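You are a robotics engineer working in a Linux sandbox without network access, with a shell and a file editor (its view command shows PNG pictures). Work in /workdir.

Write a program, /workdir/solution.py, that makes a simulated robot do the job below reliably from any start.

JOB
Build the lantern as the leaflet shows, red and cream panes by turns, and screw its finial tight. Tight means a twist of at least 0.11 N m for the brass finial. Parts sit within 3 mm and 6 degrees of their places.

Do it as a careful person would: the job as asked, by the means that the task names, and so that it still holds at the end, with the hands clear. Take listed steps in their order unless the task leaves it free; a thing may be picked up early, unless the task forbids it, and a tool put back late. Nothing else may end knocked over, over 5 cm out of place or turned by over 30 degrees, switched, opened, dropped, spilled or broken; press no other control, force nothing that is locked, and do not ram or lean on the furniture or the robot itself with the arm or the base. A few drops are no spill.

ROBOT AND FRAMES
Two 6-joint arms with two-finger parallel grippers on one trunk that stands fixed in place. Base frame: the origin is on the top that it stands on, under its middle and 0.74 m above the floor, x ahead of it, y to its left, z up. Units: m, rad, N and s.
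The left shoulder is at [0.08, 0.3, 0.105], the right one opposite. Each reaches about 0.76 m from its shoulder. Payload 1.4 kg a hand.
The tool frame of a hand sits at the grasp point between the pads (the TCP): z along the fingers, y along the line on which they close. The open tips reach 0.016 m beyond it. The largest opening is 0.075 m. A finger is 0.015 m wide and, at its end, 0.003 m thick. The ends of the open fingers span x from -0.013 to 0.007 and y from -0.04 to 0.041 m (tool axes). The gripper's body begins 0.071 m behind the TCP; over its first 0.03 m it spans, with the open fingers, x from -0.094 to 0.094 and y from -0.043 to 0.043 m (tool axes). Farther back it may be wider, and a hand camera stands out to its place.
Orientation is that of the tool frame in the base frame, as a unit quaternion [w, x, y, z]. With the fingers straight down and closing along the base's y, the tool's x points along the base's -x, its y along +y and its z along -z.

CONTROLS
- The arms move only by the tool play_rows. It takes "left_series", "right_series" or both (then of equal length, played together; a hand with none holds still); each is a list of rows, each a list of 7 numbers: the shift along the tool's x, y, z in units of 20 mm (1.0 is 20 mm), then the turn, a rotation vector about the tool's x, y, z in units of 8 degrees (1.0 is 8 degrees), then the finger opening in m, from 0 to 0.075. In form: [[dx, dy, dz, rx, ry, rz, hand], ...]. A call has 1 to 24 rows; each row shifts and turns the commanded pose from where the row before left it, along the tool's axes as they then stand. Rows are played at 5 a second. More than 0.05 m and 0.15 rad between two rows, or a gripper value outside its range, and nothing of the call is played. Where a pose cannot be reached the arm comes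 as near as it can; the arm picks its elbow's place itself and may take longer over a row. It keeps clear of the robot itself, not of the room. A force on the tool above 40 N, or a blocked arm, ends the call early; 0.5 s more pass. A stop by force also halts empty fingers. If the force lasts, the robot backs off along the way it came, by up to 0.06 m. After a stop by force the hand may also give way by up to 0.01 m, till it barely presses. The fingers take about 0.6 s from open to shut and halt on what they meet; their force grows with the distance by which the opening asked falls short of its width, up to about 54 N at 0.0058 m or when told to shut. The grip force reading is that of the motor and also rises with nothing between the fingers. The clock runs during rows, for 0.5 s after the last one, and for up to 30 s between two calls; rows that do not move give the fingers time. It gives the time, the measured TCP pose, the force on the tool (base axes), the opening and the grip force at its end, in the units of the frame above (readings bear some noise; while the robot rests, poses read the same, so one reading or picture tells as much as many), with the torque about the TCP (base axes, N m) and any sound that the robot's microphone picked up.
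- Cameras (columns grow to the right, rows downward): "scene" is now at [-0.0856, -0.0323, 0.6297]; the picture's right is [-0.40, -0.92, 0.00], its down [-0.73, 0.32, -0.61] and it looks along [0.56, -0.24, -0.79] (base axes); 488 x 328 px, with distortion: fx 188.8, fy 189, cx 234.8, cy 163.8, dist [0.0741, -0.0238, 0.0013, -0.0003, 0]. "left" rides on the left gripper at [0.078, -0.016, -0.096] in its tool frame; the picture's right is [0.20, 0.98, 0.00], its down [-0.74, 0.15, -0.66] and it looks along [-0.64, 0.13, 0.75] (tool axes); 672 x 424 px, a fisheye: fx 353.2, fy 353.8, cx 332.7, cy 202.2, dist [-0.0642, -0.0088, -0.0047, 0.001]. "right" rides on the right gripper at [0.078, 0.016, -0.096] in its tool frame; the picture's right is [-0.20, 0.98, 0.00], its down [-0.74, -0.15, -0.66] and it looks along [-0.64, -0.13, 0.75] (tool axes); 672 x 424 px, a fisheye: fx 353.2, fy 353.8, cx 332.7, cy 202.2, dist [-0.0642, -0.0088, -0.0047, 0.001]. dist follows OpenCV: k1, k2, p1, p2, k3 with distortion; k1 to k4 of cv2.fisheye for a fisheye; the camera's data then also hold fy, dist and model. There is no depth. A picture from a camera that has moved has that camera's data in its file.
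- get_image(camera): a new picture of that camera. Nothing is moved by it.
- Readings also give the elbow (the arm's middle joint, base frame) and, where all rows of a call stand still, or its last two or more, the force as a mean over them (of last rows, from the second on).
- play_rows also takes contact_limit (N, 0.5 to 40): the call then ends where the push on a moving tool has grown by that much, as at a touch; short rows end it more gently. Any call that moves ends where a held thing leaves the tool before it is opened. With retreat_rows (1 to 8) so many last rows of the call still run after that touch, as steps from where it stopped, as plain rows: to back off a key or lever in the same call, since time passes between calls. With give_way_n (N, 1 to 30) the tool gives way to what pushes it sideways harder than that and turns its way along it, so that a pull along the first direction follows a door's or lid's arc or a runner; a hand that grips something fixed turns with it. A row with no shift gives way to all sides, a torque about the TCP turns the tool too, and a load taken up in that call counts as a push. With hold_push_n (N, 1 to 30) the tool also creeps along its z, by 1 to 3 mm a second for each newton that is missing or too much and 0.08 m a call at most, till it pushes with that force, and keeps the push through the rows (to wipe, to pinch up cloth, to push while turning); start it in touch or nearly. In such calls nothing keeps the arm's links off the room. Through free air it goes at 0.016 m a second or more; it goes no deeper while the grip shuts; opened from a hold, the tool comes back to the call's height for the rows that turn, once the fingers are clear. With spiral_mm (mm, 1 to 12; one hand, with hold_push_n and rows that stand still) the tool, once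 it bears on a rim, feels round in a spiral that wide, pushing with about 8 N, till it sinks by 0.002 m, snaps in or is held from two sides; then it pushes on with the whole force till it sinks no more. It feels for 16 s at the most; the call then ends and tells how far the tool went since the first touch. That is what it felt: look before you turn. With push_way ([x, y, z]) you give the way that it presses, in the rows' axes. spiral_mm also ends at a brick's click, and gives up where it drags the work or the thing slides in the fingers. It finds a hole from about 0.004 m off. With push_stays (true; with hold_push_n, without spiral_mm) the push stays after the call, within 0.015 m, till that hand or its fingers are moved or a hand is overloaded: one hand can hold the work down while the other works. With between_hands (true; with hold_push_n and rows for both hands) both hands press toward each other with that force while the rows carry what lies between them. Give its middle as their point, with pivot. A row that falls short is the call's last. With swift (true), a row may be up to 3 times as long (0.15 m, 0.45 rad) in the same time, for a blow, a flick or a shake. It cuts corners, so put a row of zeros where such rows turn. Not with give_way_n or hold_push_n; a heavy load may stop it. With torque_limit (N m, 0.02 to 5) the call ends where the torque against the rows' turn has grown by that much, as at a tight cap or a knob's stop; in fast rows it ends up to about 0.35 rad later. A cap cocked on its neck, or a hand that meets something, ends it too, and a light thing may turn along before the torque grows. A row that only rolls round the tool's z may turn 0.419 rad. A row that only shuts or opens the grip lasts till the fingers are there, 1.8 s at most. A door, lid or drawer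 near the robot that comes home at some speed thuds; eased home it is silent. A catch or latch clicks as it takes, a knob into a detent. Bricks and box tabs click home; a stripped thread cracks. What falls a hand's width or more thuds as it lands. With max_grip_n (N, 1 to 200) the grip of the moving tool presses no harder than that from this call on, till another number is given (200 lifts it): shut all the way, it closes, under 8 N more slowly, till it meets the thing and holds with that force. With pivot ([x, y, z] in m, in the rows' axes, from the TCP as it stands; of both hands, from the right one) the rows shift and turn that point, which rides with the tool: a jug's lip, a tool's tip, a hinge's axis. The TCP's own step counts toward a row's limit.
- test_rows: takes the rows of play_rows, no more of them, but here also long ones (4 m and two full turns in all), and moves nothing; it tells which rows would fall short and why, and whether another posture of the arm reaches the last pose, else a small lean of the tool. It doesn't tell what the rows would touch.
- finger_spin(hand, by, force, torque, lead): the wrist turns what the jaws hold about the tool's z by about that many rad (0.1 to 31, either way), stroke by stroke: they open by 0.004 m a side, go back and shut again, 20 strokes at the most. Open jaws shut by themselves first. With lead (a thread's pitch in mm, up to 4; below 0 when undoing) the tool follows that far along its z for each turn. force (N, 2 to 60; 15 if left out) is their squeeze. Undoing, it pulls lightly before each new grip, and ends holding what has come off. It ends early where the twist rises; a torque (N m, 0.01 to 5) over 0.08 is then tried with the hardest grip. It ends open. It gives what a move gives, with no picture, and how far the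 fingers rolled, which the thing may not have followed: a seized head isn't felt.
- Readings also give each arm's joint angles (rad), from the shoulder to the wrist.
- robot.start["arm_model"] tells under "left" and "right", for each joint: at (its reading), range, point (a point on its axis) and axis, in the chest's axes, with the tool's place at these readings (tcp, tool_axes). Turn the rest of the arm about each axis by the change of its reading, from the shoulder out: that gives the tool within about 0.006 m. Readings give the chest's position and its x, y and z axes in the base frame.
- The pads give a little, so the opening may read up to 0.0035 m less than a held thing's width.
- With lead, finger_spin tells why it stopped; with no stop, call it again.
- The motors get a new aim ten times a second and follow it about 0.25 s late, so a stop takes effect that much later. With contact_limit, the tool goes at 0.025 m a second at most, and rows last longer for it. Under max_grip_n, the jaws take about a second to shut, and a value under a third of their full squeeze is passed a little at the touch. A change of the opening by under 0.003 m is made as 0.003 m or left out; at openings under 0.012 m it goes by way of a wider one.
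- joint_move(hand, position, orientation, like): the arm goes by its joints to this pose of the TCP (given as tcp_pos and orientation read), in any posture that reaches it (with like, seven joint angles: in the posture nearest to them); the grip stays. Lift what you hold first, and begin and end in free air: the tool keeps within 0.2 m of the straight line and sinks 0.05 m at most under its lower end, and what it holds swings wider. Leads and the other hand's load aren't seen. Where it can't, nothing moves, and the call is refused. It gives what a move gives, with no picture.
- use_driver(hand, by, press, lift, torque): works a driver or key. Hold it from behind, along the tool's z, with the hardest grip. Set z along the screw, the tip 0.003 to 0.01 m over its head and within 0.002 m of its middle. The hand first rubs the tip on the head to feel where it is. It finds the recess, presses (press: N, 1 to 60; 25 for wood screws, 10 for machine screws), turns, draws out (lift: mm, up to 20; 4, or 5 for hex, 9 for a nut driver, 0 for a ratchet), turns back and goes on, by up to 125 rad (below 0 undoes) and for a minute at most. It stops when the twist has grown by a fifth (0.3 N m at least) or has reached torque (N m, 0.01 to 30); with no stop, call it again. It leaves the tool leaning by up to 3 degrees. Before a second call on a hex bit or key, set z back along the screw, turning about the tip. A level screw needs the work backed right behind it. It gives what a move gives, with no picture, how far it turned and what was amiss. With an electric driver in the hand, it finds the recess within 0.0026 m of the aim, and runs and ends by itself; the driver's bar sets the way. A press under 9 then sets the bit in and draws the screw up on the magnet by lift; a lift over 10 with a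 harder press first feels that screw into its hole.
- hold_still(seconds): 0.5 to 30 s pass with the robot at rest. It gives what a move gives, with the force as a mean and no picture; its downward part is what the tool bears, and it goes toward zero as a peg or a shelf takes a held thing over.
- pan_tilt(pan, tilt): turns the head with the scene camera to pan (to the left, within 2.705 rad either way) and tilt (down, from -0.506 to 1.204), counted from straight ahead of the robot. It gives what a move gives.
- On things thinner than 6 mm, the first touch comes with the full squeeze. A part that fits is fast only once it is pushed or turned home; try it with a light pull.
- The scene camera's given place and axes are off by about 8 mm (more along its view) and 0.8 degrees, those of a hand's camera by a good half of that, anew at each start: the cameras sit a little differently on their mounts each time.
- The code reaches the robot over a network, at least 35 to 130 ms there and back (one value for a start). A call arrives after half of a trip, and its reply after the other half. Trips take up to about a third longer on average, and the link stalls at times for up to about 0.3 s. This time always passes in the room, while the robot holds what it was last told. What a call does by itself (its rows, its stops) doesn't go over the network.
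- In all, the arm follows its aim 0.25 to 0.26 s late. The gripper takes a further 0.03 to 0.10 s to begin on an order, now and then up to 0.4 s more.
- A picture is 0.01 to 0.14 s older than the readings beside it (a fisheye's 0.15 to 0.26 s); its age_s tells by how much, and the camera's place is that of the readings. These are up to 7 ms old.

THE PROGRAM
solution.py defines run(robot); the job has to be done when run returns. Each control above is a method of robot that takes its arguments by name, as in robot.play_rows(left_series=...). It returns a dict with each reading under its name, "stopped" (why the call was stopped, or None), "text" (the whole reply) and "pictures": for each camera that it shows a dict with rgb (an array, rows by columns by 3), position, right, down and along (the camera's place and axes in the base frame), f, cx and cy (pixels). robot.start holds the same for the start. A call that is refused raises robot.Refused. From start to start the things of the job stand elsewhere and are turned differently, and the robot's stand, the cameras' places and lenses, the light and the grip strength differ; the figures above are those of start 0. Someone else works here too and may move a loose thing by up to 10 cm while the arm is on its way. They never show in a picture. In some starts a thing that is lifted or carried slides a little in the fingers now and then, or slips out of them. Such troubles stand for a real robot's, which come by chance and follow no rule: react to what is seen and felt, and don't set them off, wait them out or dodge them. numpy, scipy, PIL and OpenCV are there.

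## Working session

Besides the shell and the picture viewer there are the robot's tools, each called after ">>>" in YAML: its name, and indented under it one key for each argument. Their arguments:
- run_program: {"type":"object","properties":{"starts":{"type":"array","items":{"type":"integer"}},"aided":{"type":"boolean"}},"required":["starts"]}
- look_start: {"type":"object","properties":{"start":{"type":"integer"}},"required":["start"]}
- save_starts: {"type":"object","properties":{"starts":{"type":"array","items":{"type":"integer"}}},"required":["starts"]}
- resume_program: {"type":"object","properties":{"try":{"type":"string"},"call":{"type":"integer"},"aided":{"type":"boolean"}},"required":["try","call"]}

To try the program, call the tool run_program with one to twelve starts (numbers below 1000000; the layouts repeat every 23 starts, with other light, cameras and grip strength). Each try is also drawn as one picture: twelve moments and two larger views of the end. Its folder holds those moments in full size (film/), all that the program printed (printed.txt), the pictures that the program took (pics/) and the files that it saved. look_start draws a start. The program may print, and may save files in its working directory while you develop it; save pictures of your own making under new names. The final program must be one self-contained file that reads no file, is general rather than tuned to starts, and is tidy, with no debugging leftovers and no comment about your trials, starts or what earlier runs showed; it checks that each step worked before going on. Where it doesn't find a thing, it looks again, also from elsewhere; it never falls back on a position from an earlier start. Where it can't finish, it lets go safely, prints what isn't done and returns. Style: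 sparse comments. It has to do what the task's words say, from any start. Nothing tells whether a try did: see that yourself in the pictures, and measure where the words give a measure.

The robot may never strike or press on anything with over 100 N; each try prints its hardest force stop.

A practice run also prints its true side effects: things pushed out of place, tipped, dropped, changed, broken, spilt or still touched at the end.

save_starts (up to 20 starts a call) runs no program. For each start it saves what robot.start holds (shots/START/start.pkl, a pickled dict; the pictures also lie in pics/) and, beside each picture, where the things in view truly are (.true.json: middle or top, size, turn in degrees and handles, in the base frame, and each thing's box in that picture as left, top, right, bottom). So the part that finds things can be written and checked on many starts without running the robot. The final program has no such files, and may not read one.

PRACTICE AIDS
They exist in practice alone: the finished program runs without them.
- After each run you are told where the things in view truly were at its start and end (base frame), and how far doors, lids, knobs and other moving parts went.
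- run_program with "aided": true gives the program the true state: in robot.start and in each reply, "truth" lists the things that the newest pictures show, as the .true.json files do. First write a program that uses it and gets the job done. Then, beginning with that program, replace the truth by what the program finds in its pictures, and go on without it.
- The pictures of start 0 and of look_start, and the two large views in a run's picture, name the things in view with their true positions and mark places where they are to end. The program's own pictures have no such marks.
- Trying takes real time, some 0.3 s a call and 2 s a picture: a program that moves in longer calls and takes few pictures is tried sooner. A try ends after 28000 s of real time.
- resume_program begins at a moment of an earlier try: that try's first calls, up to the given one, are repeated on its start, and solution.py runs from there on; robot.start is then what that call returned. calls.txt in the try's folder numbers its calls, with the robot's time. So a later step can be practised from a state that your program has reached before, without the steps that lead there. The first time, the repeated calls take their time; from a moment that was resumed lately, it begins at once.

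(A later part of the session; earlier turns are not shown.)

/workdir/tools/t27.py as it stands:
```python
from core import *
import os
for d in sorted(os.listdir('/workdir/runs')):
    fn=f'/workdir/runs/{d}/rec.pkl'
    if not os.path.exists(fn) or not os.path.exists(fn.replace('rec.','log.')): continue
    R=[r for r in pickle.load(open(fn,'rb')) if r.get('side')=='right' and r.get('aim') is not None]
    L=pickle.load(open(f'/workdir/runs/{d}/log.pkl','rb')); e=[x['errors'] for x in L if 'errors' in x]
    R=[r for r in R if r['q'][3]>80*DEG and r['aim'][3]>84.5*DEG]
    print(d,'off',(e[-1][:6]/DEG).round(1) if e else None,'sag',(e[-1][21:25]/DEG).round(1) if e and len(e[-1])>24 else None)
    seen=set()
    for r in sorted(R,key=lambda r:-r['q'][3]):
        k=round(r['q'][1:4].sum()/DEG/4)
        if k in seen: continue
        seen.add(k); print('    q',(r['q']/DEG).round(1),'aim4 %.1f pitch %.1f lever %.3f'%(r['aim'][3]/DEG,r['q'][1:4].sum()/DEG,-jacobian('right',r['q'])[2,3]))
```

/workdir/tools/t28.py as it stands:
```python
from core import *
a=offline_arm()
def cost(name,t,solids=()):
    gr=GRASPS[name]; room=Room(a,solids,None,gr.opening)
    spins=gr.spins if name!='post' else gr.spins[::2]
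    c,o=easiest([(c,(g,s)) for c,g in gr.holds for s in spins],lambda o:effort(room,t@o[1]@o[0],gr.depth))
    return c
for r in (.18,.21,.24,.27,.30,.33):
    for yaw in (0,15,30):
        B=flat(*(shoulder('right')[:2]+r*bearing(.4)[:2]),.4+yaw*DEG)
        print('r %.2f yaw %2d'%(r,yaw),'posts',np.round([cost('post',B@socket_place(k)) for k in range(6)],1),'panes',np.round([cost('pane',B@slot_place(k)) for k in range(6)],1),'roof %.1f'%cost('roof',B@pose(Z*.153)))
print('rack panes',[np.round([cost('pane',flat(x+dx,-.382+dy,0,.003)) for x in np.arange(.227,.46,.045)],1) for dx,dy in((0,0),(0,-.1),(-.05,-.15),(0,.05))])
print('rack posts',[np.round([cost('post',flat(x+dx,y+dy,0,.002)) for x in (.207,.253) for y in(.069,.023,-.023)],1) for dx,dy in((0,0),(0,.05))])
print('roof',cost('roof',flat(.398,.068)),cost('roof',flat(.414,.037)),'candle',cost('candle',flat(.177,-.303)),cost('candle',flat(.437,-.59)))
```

View /tmp/v2.png

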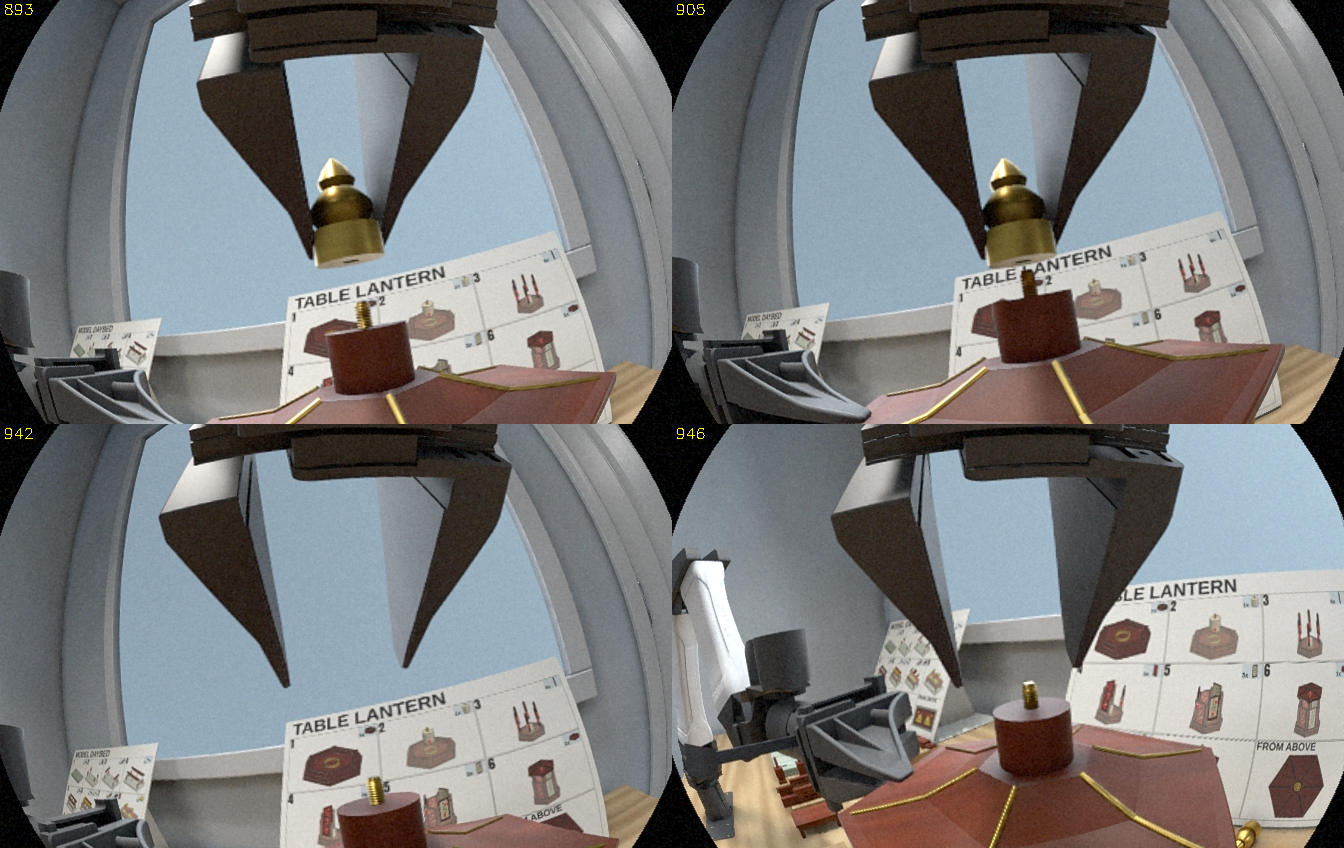

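```bash
cd /workdir; cat src/d_arm.py; grep -n "FINIAL\|HUB_TOP\|ROOF" src/c_models.py
```

```text
# ---------------------------------------------------------------- the arm

class Trouble(Exception):
    """A step did not come off."""


CAMERA = {"right": pose((0.0783, 0.0162, -0.0965), rot([-0.5155, -0.632, 1.6894])),
          "left": pose((0.0783, -0.0162, -0.0965), rot([-0.5994, -0.4882, 1.3036]))}

# What differs from the readings, with its usual value and its spread.
OFFSETS, MOUNT, STAND, BACKLASH, SAG = slice(0, 6), slice(6, 12), slice(12, 15), slice(15, 21), slice(21, 25)
USUAL = np.r_[np.zeros(15), np.array([0.12, 0.05, 0.02, 0.05, 0.07, 0.12, 1.3, -1.4, 4.7, 3.8]) * DEG]
SPREAD = np.r_[0.05 * DEG, [2.5 * DEG] * 5, [5 * MM] * 3, [0.7 * DEG] * 3, 2 * MM, [1.2 * DEG] * 2,
               [0.06 * DEG] * 6, [0.8 * DEG] * 4]
STIFFNESS = np.array([80.0, 80.0, 80.0, 10.0, 10.0, 10.0])
SHAKE = np.r_[[0.6 * MM] * 3, [0.14 * DEG] * 3]
OPEN = 0.075


def jacobian(side, q, point=None):
    t, points, axes = chain(side, q)
    return np.vstack([np.cross(axes, (t[:3, 3] if point is None else point) - points).T, axes.T])


def leeway(q):
    """How far motor angles stay within their ranges; a stretched elbow leaves the wrist less pitch."""
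    bend = max(q[2] - 14 * DEG, 0.1)
    return min((q - JOINT_RANGE[:, 0]).min(), (JOINT_RANGE[:, 1] - q).min(), JOINT_RANGE[3, 1] - 0.028 / bend - q[3])


class Arm:
    """One arm, with the difference between its motors' readings and its true pose."""

    def __init__(self, robot, side):
        self.robot, self.side = robot, side
        self.errors, self.origin, self.doubt = USUAL.copy(), np.eye(4), 0.04
        self.slack = np.zeros(6)
        self.q = None
        self.read(robot.start)
        self.aim, self.thud = None, False
        self.opening, self.load, self.gains = OPEN, 0.0, np.ones(3)

    def read(self, reply):
        get = lambda name: np.array(reply[f"{self.side}_{name}"], float)
        self.pass_through(get("joint angles")[[0, 1, 3, 4, 5, 6]])
        self.reply = reply
        self.force, self.width = get("contact_force"), float(get("gripper_width"))

    def pass_through(self, q):
        if self.q is not None:
            self.slack = np.clip(self.slack - (q - self.q) / (0.15 * DEG), -1, 1)
        self.q = q

    def links(self, q, slack=0.0, errors=None, levers=None):
        errors = self.errors if errors is None else errors
        levers = jacobian(self.side, q)[2] if levers is None else levers
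        return q + errors[OFFSETS] + errors[BACKLASH] * slack - np.r_[0, errors[SAG], 0] * levers

    def stand(self, errors=None):
        z, roll, pitch = (self.errors if errors is None else errors)[STAND]
        return self.origin @ pose(Z * z, rot([roll, pitch, 0.0]))

    def tool_at(self, q, slack=0.0, errors=None, levers=None):
        return self.stand(errors) @ forward(self.side, self.links(q, slack, errors, levers))

    def mount(self, errors=None):
        return nudged(CAMERA[self.side], (self.errors if errors is None else errors)[MOUNT])

    @property
    def tool(self):
        return self.tool_at(self.q, self.slack)

    def motors(self, tool):
        """Motor angles for a true tool pose, and how far they stay within their ranges."""
        links, room = inverse(self.side, inv(self.stand()) @ tool)
        q = 2 * links - self.links(links)
        return q, min(room + 0.1, leeway(q))

    def bulk(self, q, width):
        """Boxes around the arm's links and its hand."""
        t, p, _ = chain(self.side, self.links(q))
        t, p, spread = self.stand() @ t, apply(self.stand(), p), width / 2 + 0.027
        boxes = [((-0.094, -0.045, -0.2), (0.102, 0.045, -0.06), t),
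                 ((-0.094, -spread, -0.06), (0.007, spread, -0.03), t),
                 ((-0.05, 0.011 - spread, -0.03), (0.007, spread - 0.011, 0.016), t)]
        boxes += [((-0.048, -0.048, -0.04), (0.048, 0.048, length(b - a) + 0.04), pose(a, rot(swing(Z, b - a))))
                  for a, b in zip(p[1:], p[2:5])]
        return [box_solid(np.subtract(low, self.doubt), np.add(high, self.doubt), t) for low, high, t in boxes]

    def picture(self, margin=4):
        pic = Picture(self.robot.get_image(camera=self.side)["pictures"][self.side])
        pic.q, pic.slack, pic.width = self.q, self.slack, self.width
        pic.balance(self.gains)
        self.place(pic, margin)
        return pic

    def place(self, pic, margin=4):
        pic.tool = self.tool_at(pic.q, pic.slack)
        pic.pose = pic.tool @ self.mount()
        blind_out_hand(pic, pic.tool, pic.width, margin)

    def friction(self, q):
        """How far each command lies from its joint at ease, and how far beyond that it must go to move it."""
        levers = jacobian(self.side, q)[2]
        return (levers * (np.array([0, 0.5, 0.9, 0, 3.7, 0]) * DEG + self.load / STIFFNESS),
                np.maximum([0.36, 0.35, 0.95, 0.8, 0.66, 0.8], np.abs(levers) * [0, 3.7, 0, 7.5, 0, 0]) * DEG)

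    def sync(self):
        """Makes the commanded pose known again; right by the robot's own body it can only be guessed."""
        q = np.clip(self.q + self.friction(self.q)[0], JOINT_RANGE[:, 0] + 0.01, JOINT_RANGE[:, 1] - 0.01)
        t = forward(self.side, q)
        x, y, z, w = Rotation.from_matrix(t[:3, :3]).as_quat()
        try:
            self.read(self.robot.joint_move(hand=self.side, position=t[:3, 3].tolist(), orientation=[w, x, y, z],
                                            like=np.insert(q, 2, 0.0).tolist()))
            self.aim = q
        except self.robot.Refused:
            self.aim = q if self.aim is None else self.aim

    def play(self, aims, pace=1.0, rest=3, **options):
        """Leads the command through motor angles, in rows as long as the pace allows."""
        if self.aim is None:
            self.sync()
        rows, q, last = [], self.aim, forward(self.side, self.aim)
        for aim in aims:
            aim = np.clip(aim, JOINT_RANGE[:, 0] + 0.002, JOINT_RANGE[:, 1] - 0.002)
            marks = [forward(self.side, q + (aim - q) * k / 4) for k in range(5)]
            steps = np.array([gap(a, b) for a, b in zip(marks, marks[1:])]) * 4
            count = int(np.ceil(max(np.linalg.norm(steps[:, :3], axis=1).max() / 0.04,
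                                    np.linalg.norm(steps[:, 3:], axis=1).max() / 0.135, 1e-6) / pace))
            for k in range(count):
                t = forward(self.side, q + (aim - q) * (k + 1) / count)
                d = gap(last, t)
                rows.append([*(d[:3] / 0.02), *(d[3:] / (8 * DEG)), self.opening])
                last = t
            q = aim
        rows += [[0.0] * 6 + [self.opening]] * rest
        self.aim, self.thud = q, False
        for k in range(0, len(rows), 24):
            series = {f"{self.side}_series": [[float(v) for v in row] for row in rows[k:k + 24]]}
            self.read(self.robot.play_rows(**series, **options))
            self.thud |= "thud" in self.reply["text"]
            if self.reply["stopped"] or "out of reach" in self.reply["text"]:
                self.aim = None
                return False
        return True

    def lead(self, path):
        """Commands that make the sticky joints follow motor angles."""
        aims, last, side = [], self.q, np.zeros(6)
        for q in path:
            moves = np.abs(q - last) > 0.08 * DEG
            side = np.where(moves, np.sign(q - last), side)
            last = np.where(moves, q, last)
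            ease, band = self.friction(q)
            aims.append(q + ease + side * band)
        return aims

    def follow(self, path, pace=1.0, **options):
        if self.aim is None:
            self.sync()
        aims = self.lead(path)
        for q in path[:-1]:
            self.pass_through(q)
        return self.play(aims, pace, **options)

    def slide(self, tool, step=0.01, **options):
        """Goes to a tool pose in a straight line."""
        return self.follow([self.motors(t)[0] for t in between(self.tool, tool, step)], **options)

    def inch(self, step):
        """Urges some joints on by a little, and leaves the others at ease."""
        if self.aim is None:
            self.sync()
        ease, band = self.friction(self.q)
        way = np.sign(step)
        lag = np.maximum((self.aim - self.q - ease) * way, 0.72 * band)
        return self.play([self.q + ease + way * (lag + 0.05 * DEG) + 0.7 * step], rest=0)

    def settle(self, tool, near=0.25 * DEG, tries=8):
        """Brings each joint near its angle for a tool pose."""
        goal = inverse(self.side, inv(self.stand()) @ tool)[0]
        for _ in range(tries):
            miss = goal - self.links(self.q, self.slack)
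            miss[np.abs(miss) < near * np.array([0.6, 1.4, 1.6, 1, 1, 1])] = 0
            if not miss.any() or not self.inch(miss):
                return

    def arc(self, place):
        """The way that the shoulder alone moves a place, for each metre of height."""
        way = jacobian(self.side, self.q, place)[:3, 1]
        return way / min(way[2], -0.08) * [1, 1, 0] + Z

    def steer(self, tip, goal, near, tries=14):
        """Brings a point of the tool near a goal: across the fingers, along them, and in height."""
        across = unit(self.tool[:3, 1] * [1, 1, 0])
        axes = np.array([across, np.cross(Z, across)])
        axes = np.vstack([axes - np.outer(axes @ self.arc(goal), Z), Z]) / np.asarray(near)[:, None]
        joints, last, before = [0, 1, 3], 0.0, self.tool
        for _ in range(tries):
            if length(gap(before, self.tool)[3:]) > 2.8 * DEG:
                raise Trouble("something is in the hand's way")
            place = apply(self.tool, tip)
            miss = axes @ (goal - place)
            if max(length(miss[:2]), abs(miss[2])) < 1:
                return True
            levers = axes @ jacobian(self.side, self.q, place)[:3]
            if last * np.linalg.solve(levers[:, joints], miss)[2] < 0:
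                joints[2] = 5 - joints[2]
            wanted = np.linalg.solve(levers[:, joints], miss)
            step = np.zeros(6)
            step[joints] = wanted * (np.linalg.norm(levers[:, joints] * wanted, axis=0) > 0.55)
            last = step[joints[2]] or last
            if not self.inch(step):
                break
        return False

    def lower(self, tip, height):
        """Lets a point of the tool down lightly by the shoulder alone; false where something bears it first."""
        stalls = 0
        while apply(self.tool, tip)[2] > height:
            before = apply(self.tool, tip)[2]
            ease, band = self.friction(self.q)
            ease[1] += 1.45 * band[1] + (0.15 + 0.2 * stalls) * DEG
            moved = self.play([self.q + ease], rest=0) and before - apply(self.tool, tip)[2] > 0.0004
            stalls = 0 if moved else stalls + 1
            if stalls == 4 or stalls >= 2 and self.force[2] > 2.2:
                return False
        return True

    def relax(self):
        self.play([self.q + self.friction(self.q)[0]], rest=0)

    def grip(self, opening, **options):
        self.opening = opening
        self.play([], **options)
        return self.width


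def between(a, b, step):
    d = gap(a, b)
    count = int(np.ceil(max(length(d[:3]), 0.15 * length(d[3:]), 1e-6) / step))
    return [nudged(a, d * (k + 1) / count) for k in range(count)]


def calibrate(arm, sightings, fingers):
    """Fits the arm's errors to lists of (picture, fit), one for each thing that lies flat on the table."""
    sights = [(k, p, jacobian(arm.side, p.q)[2], inv(p.pose) @ same_turn(f.pose, seen[0][1].pose),
               np.linalg.inv(np.linalg.cholesky(np.linalg.inv(f.info / 4 + np.eye(6)) + np.diag(SHAKE ** 2))))
              for k, seen in enumerate(sightings) for p, f in seen]
    count = len(USUAL)

    def misses(x):
        errors, places = x[:count], [flat(*v) for v in x[count:].reshape(-1, 3)]
        mount = arm.mount(errors)
        rows = [weight @ gap(inv(arm.tool_at(p.q, p.slack, errors, levers) @ mount) @ places[k], seen)
                for k, p, levers, seen, weight in sights]
        rows = [r / (1 + r @ r / 16) ** 0.25 for r in rows]
        rows += [gap(mount, seen) / np.r_[[1.0 * MM] * 3, [0.6 * DEG] * 3] for seen in fingers]
        return np.concatenate(rows + [(errors - USUAL) / SPREAD])

    places = [np.r_[seen[0][1].pose[:2, 3], heading(seen[0][1].pose[:3, 0])] for seen in sightings]
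    x = least_squares(misses, np.concatenate([arm.errors] + places), ftol=1e-3,
                      x_scale=np.r_[SPREAD, np.full(3 * len(places), 0.02)]).x
    arm.errors, arm.doubt = x[:count], 0.0
    return [flat(*v) for v in x[count:].reshape(-1, 3)]
7:POST_LENGTH, CANDLE_TOP, FINIAL_R = 0.146, 0.0455, 0.0125
8:ROOF_Z, HUB_R, HUB_TOP, STUD_TOP = 0.153, 0.0148, 0.058, 0.068
157:    m.prism((0, 0), HUB_R, under, HUB_R, HUB_TOP, 16)
158:    m.prism((0, 0), 0.0017, HUB_TOP, 0.0017, STUD_TOP, 6)
159:    m.circle((0, 0, HUB_TOP), HUB_R, ANY, 28)
161:    m.round(HUB_R, 0.0361, HUB_R, HUB_TOP, BRIGHTER, 5)
162:    m.round(0.0021, HUB_TOP, 0.0021, STUD_TOP, -TO_BRASS, 4)
207:BASE, POST, CANDLE, ROOF, FINIAL = make_base(), make_post(), make_candle(), make_roof(), make_finial()
```

```bash
cd /workdir; cat tools/build.sh; cat dev/p28.py; cat /tmp/t27.py; cat /tmp/t28.py; cat dev/trace.py | head -80
```

```text
#!/bin/bash
cd /workdir
if [ -z "$1" ]; then cat src/[a-z]_*.py > solution.py; else cat src/[a-y]_*.py dev/hooks.py "${@/#/dev/}" > solution.py; fi
python3 -m py_compile solution.py
def probe(robot):
    robot=Counted(robot); w=Job(robot); restore(w,'/workdir/dev/s94_c747.pkl'); arm=w.arm
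    w.left_holds=w.roof; w.grasp=grasp=GRASPS['finial']; part=w.finial
    wrap_fn('hunt',lambda f,pic,model,*a,**k:model is ROOF and print(' hunt %.2f/%d'%(f.match,f.seen),mm((f.pose-w.base.pose)[:3,3]),now(arm)))
    try:
        arm.sync(); w.lift_hand(); seat=pose(Z*(HUB_TOP+THREAD))
        w.fetch(part,w.roof.pose@seat); w.put(seat,w.roof); w.open_to(.042); w.travel(w.round_finial(30)); arm.sync()
        w.stroke(54,-42,1); w.swing_to(30); w.lift_hand(); print('on',offs(robot))
        with w.left_hand() as left:
            left.sync(); left.slide(backed(left.tool,.025),step=.003,pace=.1)
        w.withdraw_left(); print('pulled',offs(robot))
        w.right_frame(); print('righted',w.upright,offs(robot))
        w.steady_roof(); w.open_to(.042); print('pinched',offs(robot))
        w.right_frame(); print('again',w.upright,offs(robot)); w.stand_down()
    except Exception as e:
        print('ERROR',repr(e)); print(traceback.format_exc())
import sys; sys.path.insert(0,'/workdir/tools')
from replay import *
np.set_printoptions(precision=4,suppress=True,linewidth=180)
P=saved(63,94); w=surveyed(P); arm=w.arm
w.base.leave(flat(.292,-.2,84*DEG)); w.candle.leave(pose(Z*FLOOR),w.base)
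for k,p in enumerate(w.posts): p.leave(socket_place(k),w.base)
for k,p in enumerate(w.panes): p.leave(slot_place(k),w.base)
w.roof.leave(pose(Z*ROOF_Z),w.base)
pic=picof(arm,P[817],4); f=hunt(pic,w.lantern(),w.base.pose,w.base.pose,np.r_[8*MM,8*MM,2*MM,.5*DEG,.5*DEG,3*DEG]); print(f.match,f.pose[:3,3]); w.base.leave(level(f.pose))
w.other.q=P[770]['q']; w.other.width=.005; w.other.doubt=0; w.left_holds=w.roof
g0=hold(.017,64,.008)
for k,wd in ((802,.048),(805,.0248),(866,.048),(869,.0248)):
    P[k]['g']=wd; pic=picof(arm,P[k],4); t=pic.tool; g=t@inv(g0)
    f=hunt(between_fingers(pic) if wd<.03 else pic,FINIAL,g,t,np.r_[4*MM,3*MM,4*MM,3*DEG,5*DEG,3*DEG])
    h=inv(t)@f.pose; print(k,'match %.2f'%f.match,'finial',f.pose[:3,3],'lean %.1f'%(lean(f.pose)/DEG),'in hand: foot',h[:3,3]/MM,'z12',apply(h,.012*Z)/MM,'z20',apply(h,.0205*Z)/MM)
print('planned',apply(inv(g0),[[0,0,0],[0,0,.012],[0,0,.0205]])/MM)
w.held=w.finial; w.in_hand=squeezed(h,False); w.grasp=GRASPS['finial']; arm.q=P[869]['q']; arm.opening=0
seat=pose(Z*(HUB_TOP+THREAD)); turn=w.reach(w.finial,w.grasp).turn(placed(seat,w.roof),inv(w.in_hand))[1]
goal=eased(arm,w.over(seat@turn,w.roof,.005,.008*Z)); steps=w.way_to(goal); room=w.room()
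if __name__=='__main__':
  for q in [arm.q]+steps[:26]:
    t=arm.tool_at(q); b=moved_balls(FINIAL.balls,t@w.in_hand); print(t[:3,3],(q/DEG).round(1),'clear %.1f low %.1f leeway %.2f'%(room.clearance(q)/MM,(b[:,2]-b[:,3]).min()/MM,leeway(q)))
import sys; sys.path.insert(0,'/tmp')
from t27 import *
import pickle
src=open('/workdir/dev/trace.py').read()
i=src.index('def save(w,fn)'); j=src.index('def restore(w,fn)')
OFF=[np.zeros(3)]
exec(src[i:j])
pic=picof(arm,P[802],4); g=pic.tool@inv(g0)
f=hunt(pic,FINIAL,g,pic.tool,np.r_[4*MM,3*MM,4*MM,3*DEG,5*DEG,3*DEG])
w.finial.leave(f.pose); w.held=None; arm.opening=.048; w.other.opening=0; arm.slack=P[802]['slack']
save(w,'/workdir/dev/s94_c747.pkl')
print(w.finial.pose, P[802]['q']/DEG)
import traceback
OUT=open('trace.txt','w')
def say(*a): print(*a,file=OUT); OUT.flush()
CALLS=[0]
class Counted:
    def __init__(s,r): s.r=r; s.start=r.start; s.Refused=r.Refused
    def __getattr__(s,n):
        f=getattr(s.r,n)
        def g(**k):
            o=f(**k); CALLS[0]+=1; return o
        return g
MID={'base':.016,'candle':.032,'post':.073,'pane':.066,'roof':.034,'finial':.0205}
def truth_of(a,name,near,within=.06):
    c=[t for t in (getattr(a,'truth',None) or []) if t['name'].endswith(name) and length(np.array(t['centre'])-near)<within]
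    return min(c,key=lambda t:length(np.array(t['centre'])-near)) if c else None
def tcheck(w,part,t):
    p=apply(t,Z*MID[part.name]); u=truth_of(w.arm,part.name,p)
    if not u: return 'no truth'
    return 'true-est %s tilt %s/%.1f'%(mm(np.array(u['centre'])-p-OFF[0]),u['tilt'],lean(t)/DEG)
OFF=[np.zeros(3)]
LAST=[None]
_fit2=fit
def fit(*a,**k):
    LAST[0]=_fit2(*a,**k); return LAST[0]
def wrap_method(cls,name,before=None,after=None):
    f=getattr(cls,name)
    def g(self,*a,**k):
        b=before(self,*a,**k) if before else None
        try: r=f(self,*a,**k)
        except Trouble as e:
            if after:
                try: after(self,b,e,*a,**k)
                except Exception: pass
            raise
        if after: after(self,b,r,*a,**k)
        return r
    setattr(cls,name,g)
lf=lambda:'%.2f/%d'%(LAST[0].match,LAST[0].seen)
now=lambda a:'t%.0f c%d'%(a.reply['time_s'],CALLS[0])
def _take(w,part,g,grasp):
    NAME[0]='take '+part.name; say('TAKE',part.name,mm(part.pose[:2,3]),'tilt %d h %.3f w %.0f lean %.0f'%(round(np.arccos(np.clip(-g[2,2],-1,1))/DEG*np.sign(-g[2,0] or 1)),g[2,3],grasp.width/MM,lean(part.pose)/DEG),now(w.arm))
wrap_method(Hand,'take',_take,lambda w,b,r,*a:say('  taken',r or '',w.arm.width,w.arm.reply['right_grip_force']))
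wrap_method(Hand,'see',lambda w,p,s:p.pose,lambda w,b,r,p,s:p.host is None and say('  see',len(LOG)-1,six(gap(b,LAST[0].pose)),lf(),tcheck(w,p,LAST[0].pose)))
def _sl(w,b,r,pic):
    u=truth_of(w.arm,'lantern base',w.base.pose[:3,3],.2)
    d=np.array(u['centre'])-apply(w.base.pose,Z*.016) if u else None
    if u and length(d)<.008: OFF[0]=d
    say('  lantern',pic.index,six(gap(b,LAST[0].pose)),lf(),'true-est',mm(d) if u else None)
wrap_method(Hand,'see_lantern',lambda w,p:w.base.pose,_sl)
wrap_method(Hand,'see_held',lambda w,p,*a:w.in_hand,lambda w,b,r,pic,*a:say('  held',pic.index,'slid %.1f'%(r/MM),six(gap(np.eye(4),w.in_hand@inv(b))),lf(),'used' if b is not w.in_hand else 'kept',tcheck(w,w.held,pic.tool@w.in_hand)))
def wrap_fn(name,after):
    f=globals()[name]
    def g(*a,**k):
        r=f(*a,**k); after(r,*a,**k); return r
    globals()[name]=g
wrap_fn('foot_shift',lambda r,pic,t:say('   foot',pic.index,None if r is None else mm(r)))
wrap_fn('pane_has_slid',lambda r,pic,t:r and say('!  SLID',pic.index))
wrap_method(Hand,'square',lambda w:say('! square',now(w.arm)),lambda w,b,r:say('  squared',r or '',six(gap(np.eye(4),w.in_hand@w.planned_hold)),now(w.arm)))
wrap_method(Hand,'see_rack',lambda w,p:w.rack.pose,lambda w,b,r,pic:say('  rack',pic.index,six(gap(b,LAST[0].pose)),lf()))
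CUR={}
def _put(w,seat,host): NAME[0]='put '+w.held.name; CUR.update(w=w,seat=seat,part=w.held,host=host); say(' PUT',now(w.arm))
wrap_method(Hand,'put',_put,lambda w,b,r,seat,host:say('  DONE',r or '',tcheck(w,CUR['part'],placed(seat,host))))
def _steer(a,b,r,tip,goal,*x,**k):
    if not r: say('  steer failed',mm(goal-apply(a.tool,tip)),(a.q/DEG).round(),now(a))
wrap_method(Arm,'steer',None,_steer)
def _rel(a,tip):
    w=CUR['w']; c=unit(a.tool[:3,1]*[1,1,0]); return mm(np.array([c,np.cross(Z,c),Z])@(apply(a.tool,tip)-(placed(CUR['seat'],CUR['host']))[:3,3]))
def _lower(a,b,r,tip,h):
    if b is not None: say('  lower',b,'->',_rel(a,tip),r,'F',a.force[2],now(a))
wrap_method(Arm,'lower',lambda a,tip,h:_rel(a,tip) if NAME[0].startswith('put') else None,_lower)
def save(w,fn):
    pickle.dump(dict(arms=[{k:getattr(a,k) for k in('errors','origin','doubt','slack','opening','load','gains')} for a in sorted((w.arm,w.other),key=lambda a:a.side)],extra={k:getattr(w,k) for k in('tight','surveyed','planned_hold','unsure')},grasp=next(((n,k) for n in GRASPS for k,g in enumerate([GRASPS[n]]+MAKESHIFTS.get(n,[])) if g is w.grasp),None),zz={},racks=(w.rack.place,w.post_rack.place),errors=w.arm.errors,slack=w.arm.slack,opening=w.arm.opening,fixed=w.fixed,off=OFF[0],held=w.parts.index(w.held) if w.held else None,in_hand=w.in_hand,
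        parts=[(p.name,next(n for n,v in globals().items() if v is p.model),p.place,'rack' if p.host is w.rack else w.parts.index(p.host) if p.host else None) for p in w.parts],astray=[p.astray for p in w.parts]),open(fn,'wb'))
def restore(w,fn):
    d=pickle.load(open(fn,'rb')); w.arm.errors,w.arm.slack,w.arm.opening,w.fixed,OFF[0],w.in_hand=d['errors'],d['slack'],d['opening'],d['fixed'],d['off'],d['in_hand']
    w.arm.doubt=0.0; w.surveyed=True; w.__dict__.update(d.get('extra',{}))
    if 'arms' in d:
        for a,v in zip((w.other,w.arm),d['arms']): a.__dict__.update(v)
    else: w.fixed=w.fixed[:-1]
    w.parts=[Part(n,globals()[m],t) for n,m,t,h in d['parts']]
```

```bash
cd /workdir; cat > solution.py <<'EOF'
def run(robot):
    keys = [k for k in robot.start if k.startswith("right_")]
    print({k: robot.start[k] for k in keys}); print(robot.start["text"][:1500])
    for cam in ("right", "left", "scene"):
        r = robot.get_image(camera=cam)
    print([t for t in r.get("truth", []) if "finial" in t["name"] or "roof" in t["name"]])
    for opening, rest in ((0.0288, 6), (0.044, 2)):
        r = robot.play_rows(right_series=[[0, 0, 0, 0, 0, 0, opening]] * rest)
        print(r["text"][:600])
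        for cam in ("right", "left"):
            r = robot.get_image(camera=cam)
        print([t for t in r.get("truth", []) if "finial" in t["name"] or "roof" in t["name"]])
EOF
```

```text
(no output)
```

>>> resume_program:
  try: "073_start54"
  call: 882
  aided: true

```text
start 54: the program ran to its end; ended at 1277 s after 9 calls; force stops 0; side effects: ln roof is still touched; picture: runs/074_start54/film.png
truly, at the start (base frame, m): lantern base middle [0.386, -0.192, 0.016], turned 71.0 degrees; electric candle middle [0.177, -0.303, 0.033], turned 80.0 degrees; lantern post middle [0.207, 0.069, 0.075], turned -90.0 degrees; red silk pane middle [0.227, -0.382, 0.069], turned -90.0 degrees; lantern post middle [0.207, 0.023, 0.075], turned -90.0 degrees; cream silk pane middle [0.362, -0.382, 0.069], turned -90.0 degrees; lantern post middle [0.207, -0.023, 0.075], turned -90.0 degrees; red silk pane middle [0.272, -0.382, 0.069], turned -90.0 degrees; lantern post middle [0.253, 0.069, 0.075], turned -90.0 degrees; cream silk pane middle [0.41, -0.382, 0.069], turned -90.0 degrees; lantern post middle [0.253, 0.023, 0.075], turned -90.0 degrees; red silk pane middle [0.317, -0.382, 0.069], turned -90.0 degrees; lantern post middle [0.253, -0.023, 0.075], turned -90.0 degrees; cream silk pane middle [0.452, -0.382, 0.069], turned -90.0 degrees; lantern roof middle [0.414, 0.037, 0.034], turned 11.0 degrees; brass finial middle [0.237, -0.494, 0.012], turned -103.0 degrees
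truly, at the end (base frame, m): lantern base middle [0.316, -0.196, 0.016], turned 83.0 degrees; electric candle middle [0.316, -0.197, 0.051], turned 86.0 degrees; lantern post middle [0.308, -0.268, 0.092], turned -161.0 degrees; red silk pane middle [0.255, -0.189, 0.084], turned 83.0 degrees; lantern post middle [0.375, -0.239, 0.092], turned -156.0 degrees; cream silk pane middle [0.279, -0.246, 0.084], turned -37.0 degrees; red silk pane middle [0.34, -0.254, 0.084], turned 23.0 degrees; lantern post middle [0.251, -0.225, 0.092], turned -127.0 degrees; cream silk pane middle [0.291, -0.139, 0.084], turned 23.0 degrees; lantern post middle [0.259, -0.153, 0.092], turned -130.0 degrees; lantern post middle [0.325, -0.125, 0.092], turned -129.0 degrees; cream silk pane middle [0.378, -0.204, 0.084], turned 83.0 degrees; lantern roof middle [0.318, -0.197, 0.188], turned -37.0 degrees; brass finial middle [0.419, -0.161, 0.012], turned 168.0 degrees; model table middle [0.25, 0.168, 0.012], turned -90.0 degrees; model cushion middle [0.345, 0.168, 0.007], turned -90.0 degrees
e: [-0.1, -0.4, -1.2]
right_torque: [0.02, -0.01, -0.02]
right_gripper_width: 0.0235
right_grip_force: 26.9
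right_joint angles: [0.375, -0.749, 0.0, 2.218, 0.522, 1.583, 0.042]
right_elbow: [-0.089, -0.359, 0.298]
right joints allow a turn about the tool's z of: [2.094, -2.094]
chest position: [0.0001, -0.0, 0.1048]
chest axes: [[1.0, 0.0, 0.0], [0.0, 1.0, 0.0], [0.0, 0.0, 1.0]]
head pan, tilt: [-0.382, 1.014]
[{'name': 'lantern roof', 'centre': [0.319, -0.197, 0.188], 'size': [0.184, 0.159, 0.068], 'yaw': -36.0, 'tilt': 1, 'foot_top_z': [0.152, 0.224]}, {'name': 'brass finial', 'centre': [0.324, -0.195, 0.243], 'size': [0.026, 0.026, 0.041], 'yaw': -135.0, 'tilt': 1, 'foot_top_z': [0.222, 0.264]}]
time_s: 1275.9
left_tcp_pos: [0.2815, -0.1158, 0.1749]
left_orientation: [-0.142, 0.122, -0.69, 0.7]
left_contact_force: [0.2, -0.9, -0.9]
left_mean force: [-0.21, -0.16, -0.04]
left_torque: [-0.14, -0.12, 0.0]
left_gripper_width: 0.0049
left_grip_force: 50.5
left_joint angles: [0.883, 0.223, 0.0, 2.447, -1.121, 1.257, 1.552]
left_elbow: [0.11, 0.2391, 0.3619]
right_tcp_pos: [0.3198, -0.197, 0.2449]
right_orientation: [0.533, -0.138, 0.828, 0.109]
right_contact_force: [-0.3, -0.5, -0.4]
right_mean force: [0.06, -0.16, -0.71]
right_torque: [0.01, -0.01, 0.04]
right_gripper_width: 0.0284
right_g
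[{'name': 'lantern roof', 'centre': [0.318, -0.197, 0.188], 'size': [0.184, 0.159, 0.068], 'yaw': -37.0, 'tilt': 1, 'foot_top_z': [0.152, 0.224]}, {'name': 'brass finial', 'centre': [0.413, -0.155, 0.011], 'size': [0.026, 0.026, 0.041], 'yaw': 168.0, 'tilt': 111, 'foot_top_z': [-0.01, 0.033]}]
time_s: 1277.2
left_tcp_pos: [0.2815, -0.1158, 0.175]
left_orientation: [-0.142, 0.122, -0.69, 0.7]
left_contact_force: [-0.5, -0.6, 0.1]
left_mean force: [-0.3, -0.38, -0.05]
left_torque: [-0.11, -0.1, 0.01]
left_gripper_width: 0.0049
left_grip_force: 51.4
left_joint angles: [0.883, 0.223, 0.0, 2.447, -1.121, 1.257, 1.552]
left_elbow: [0.11, 0.2391, 0.3619]
right_tcp_pos: [0.3199, -0.1977, 0.2448]
right_orientation: [0.534, -0.137, 0.828, 0.108]
right_contact_force: [-0.5, 1.0, -0.8]
right_mean force: [0.04, 0.16, -0.71]
right_torque: [0.0, -0.02, 0.0]
right_gripper_width: 0.0435
right_grip_f
[{'name': 'lantern roof', 'centre': [0.318, -0.197, 0.188], 'size': [0.184, 0.159, 0.068], 'yaw': -37.0, 'tilt': 1, 'foot_top_z': [0.152, 0.224]}, {'name': 'brass finial', 'centre': [0.419, -0.161, 0.012], 'size': [0.026, 0.026, 0.041], 'yaw': 168.0, 'tilt': 90, 'foot_top_z': [-0.005, 0.029]}]
```

```bash
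cd /workdir; ls runs/074_start54/pics; head -c 1500 runs/074_start54/printed.txt; python3 - <<'EOF'
import cv2, glob, numpy as np
fs=sorted(glob.glob('/workdir/runs/074_start54/pics/*.png'))
print(fs)
ims=[cv2.imread(f) for f in fs if 'scene' not in f][:4]
ims=[i[::-1,::-1] for i in ims]
cv2.imwrite('/tmp/v3.png',np.vstack([np.hstack(ims[:2]),np.hstack(ims[2:4])]))
EOF
```

```text
940_right.json
940_right.png
941_left.json
941_left.png
942_scene.json
942_scene.png
944_right.json
944_right.png
945_left.json
945_left.png
947_right.json
947_right.png
948_left.json
948_left.png
{'right_tcp_pos': [0.3199, -0.1975, 0.2444], 'right_orientation': [0.533, -0.136, 0.828, 0.107], 'right_contact_force': [-0.1, -0.4, -1.2], 'right_torque': [0.02, -0.01, -0.02], 'right_gripper_width': 0.0235, 'right_grip_force': 26.9, 'right_joint angles': [0.375, -0.749, 0.0, 2.218, 0.522, 1.583, 0.042], 'right_elbow': [-0.089, -0.359, 0.298]}
time_s: 1273.8
left_tcp_pos: [0.282, -0.1157, 0.175]
left_orientation: [-0.142, 0.123, -0.689, 0.7]
left_contact_force: [0.1, 0.4, -0.1]
left_torque: [-0.16, -0.11, 0.01]
left_gripper_width: 0.0049
left_grip_force: 51.0
left_joint angles: [0.883, 0.223, 0.0, 2.449, -1.121, 1.26, 1.552]
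left_elbow: [0.11, 0.2391, 0.3619]
right_tcp_pos: [0.3199, -0.1975, 0.2444]
right_orientation: [0.533, -0.136, 0.828, 0.107]
right_contact_force: [-0.1, -0.4, -1.2]
right_torque: [0.02, -0.01, -0.02]
right_gripper_width: 0.0235
right_grip_force: 26.9
right_joint angles: [0.375, -0.749, 0.0, 2.218, 0.522, 1.583, 0.042]
right_elbow: [-0.089, -0.359, 0.298]
right joints allow a turn about the tool's z of: [2.094, -2.094]
chest position: [0.0001, -0.0, 0.1048]
chest axes: [[1.0, 0.0, 0.0], [0.0, 1.0, 0.0], [0.0, 0.0, 1.0]]
head pan, tilt: [-0.382, 1.014]
[{'name': 'lantern roof', 'centre': [0.319, -0.197, 0.188], 'size': [0.184, 0.159, 0.068], 'yaw': -36.0, 'tilt': 1, 'foot_top_z': [0.152, 0.224]}, {'name': 'brass finial', 'centre': [0.324, -0.195, 0.243], 'size': [0.026, 0.026, 0.041], 'yaw': -135.0, 'tilt': 1, 'foot_top_z': [0.222, 0.264]}]
time_s: 1275.9
['/workdir/runs/074_start54/pics/940_right.png', '/workdir/runs/074_start54/pics/941_left.png', '/workdir/runs/074_start54/pics/942_scene.png', '/workdir/runs/074_start54/pics/944_right.png', '/workdir/runs/074_start54/pics/945_left.png', '/workdir/runs/074_start54/pics/947_right.png', '/workdir/runs/074_start54/pics/948_left.png']
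```

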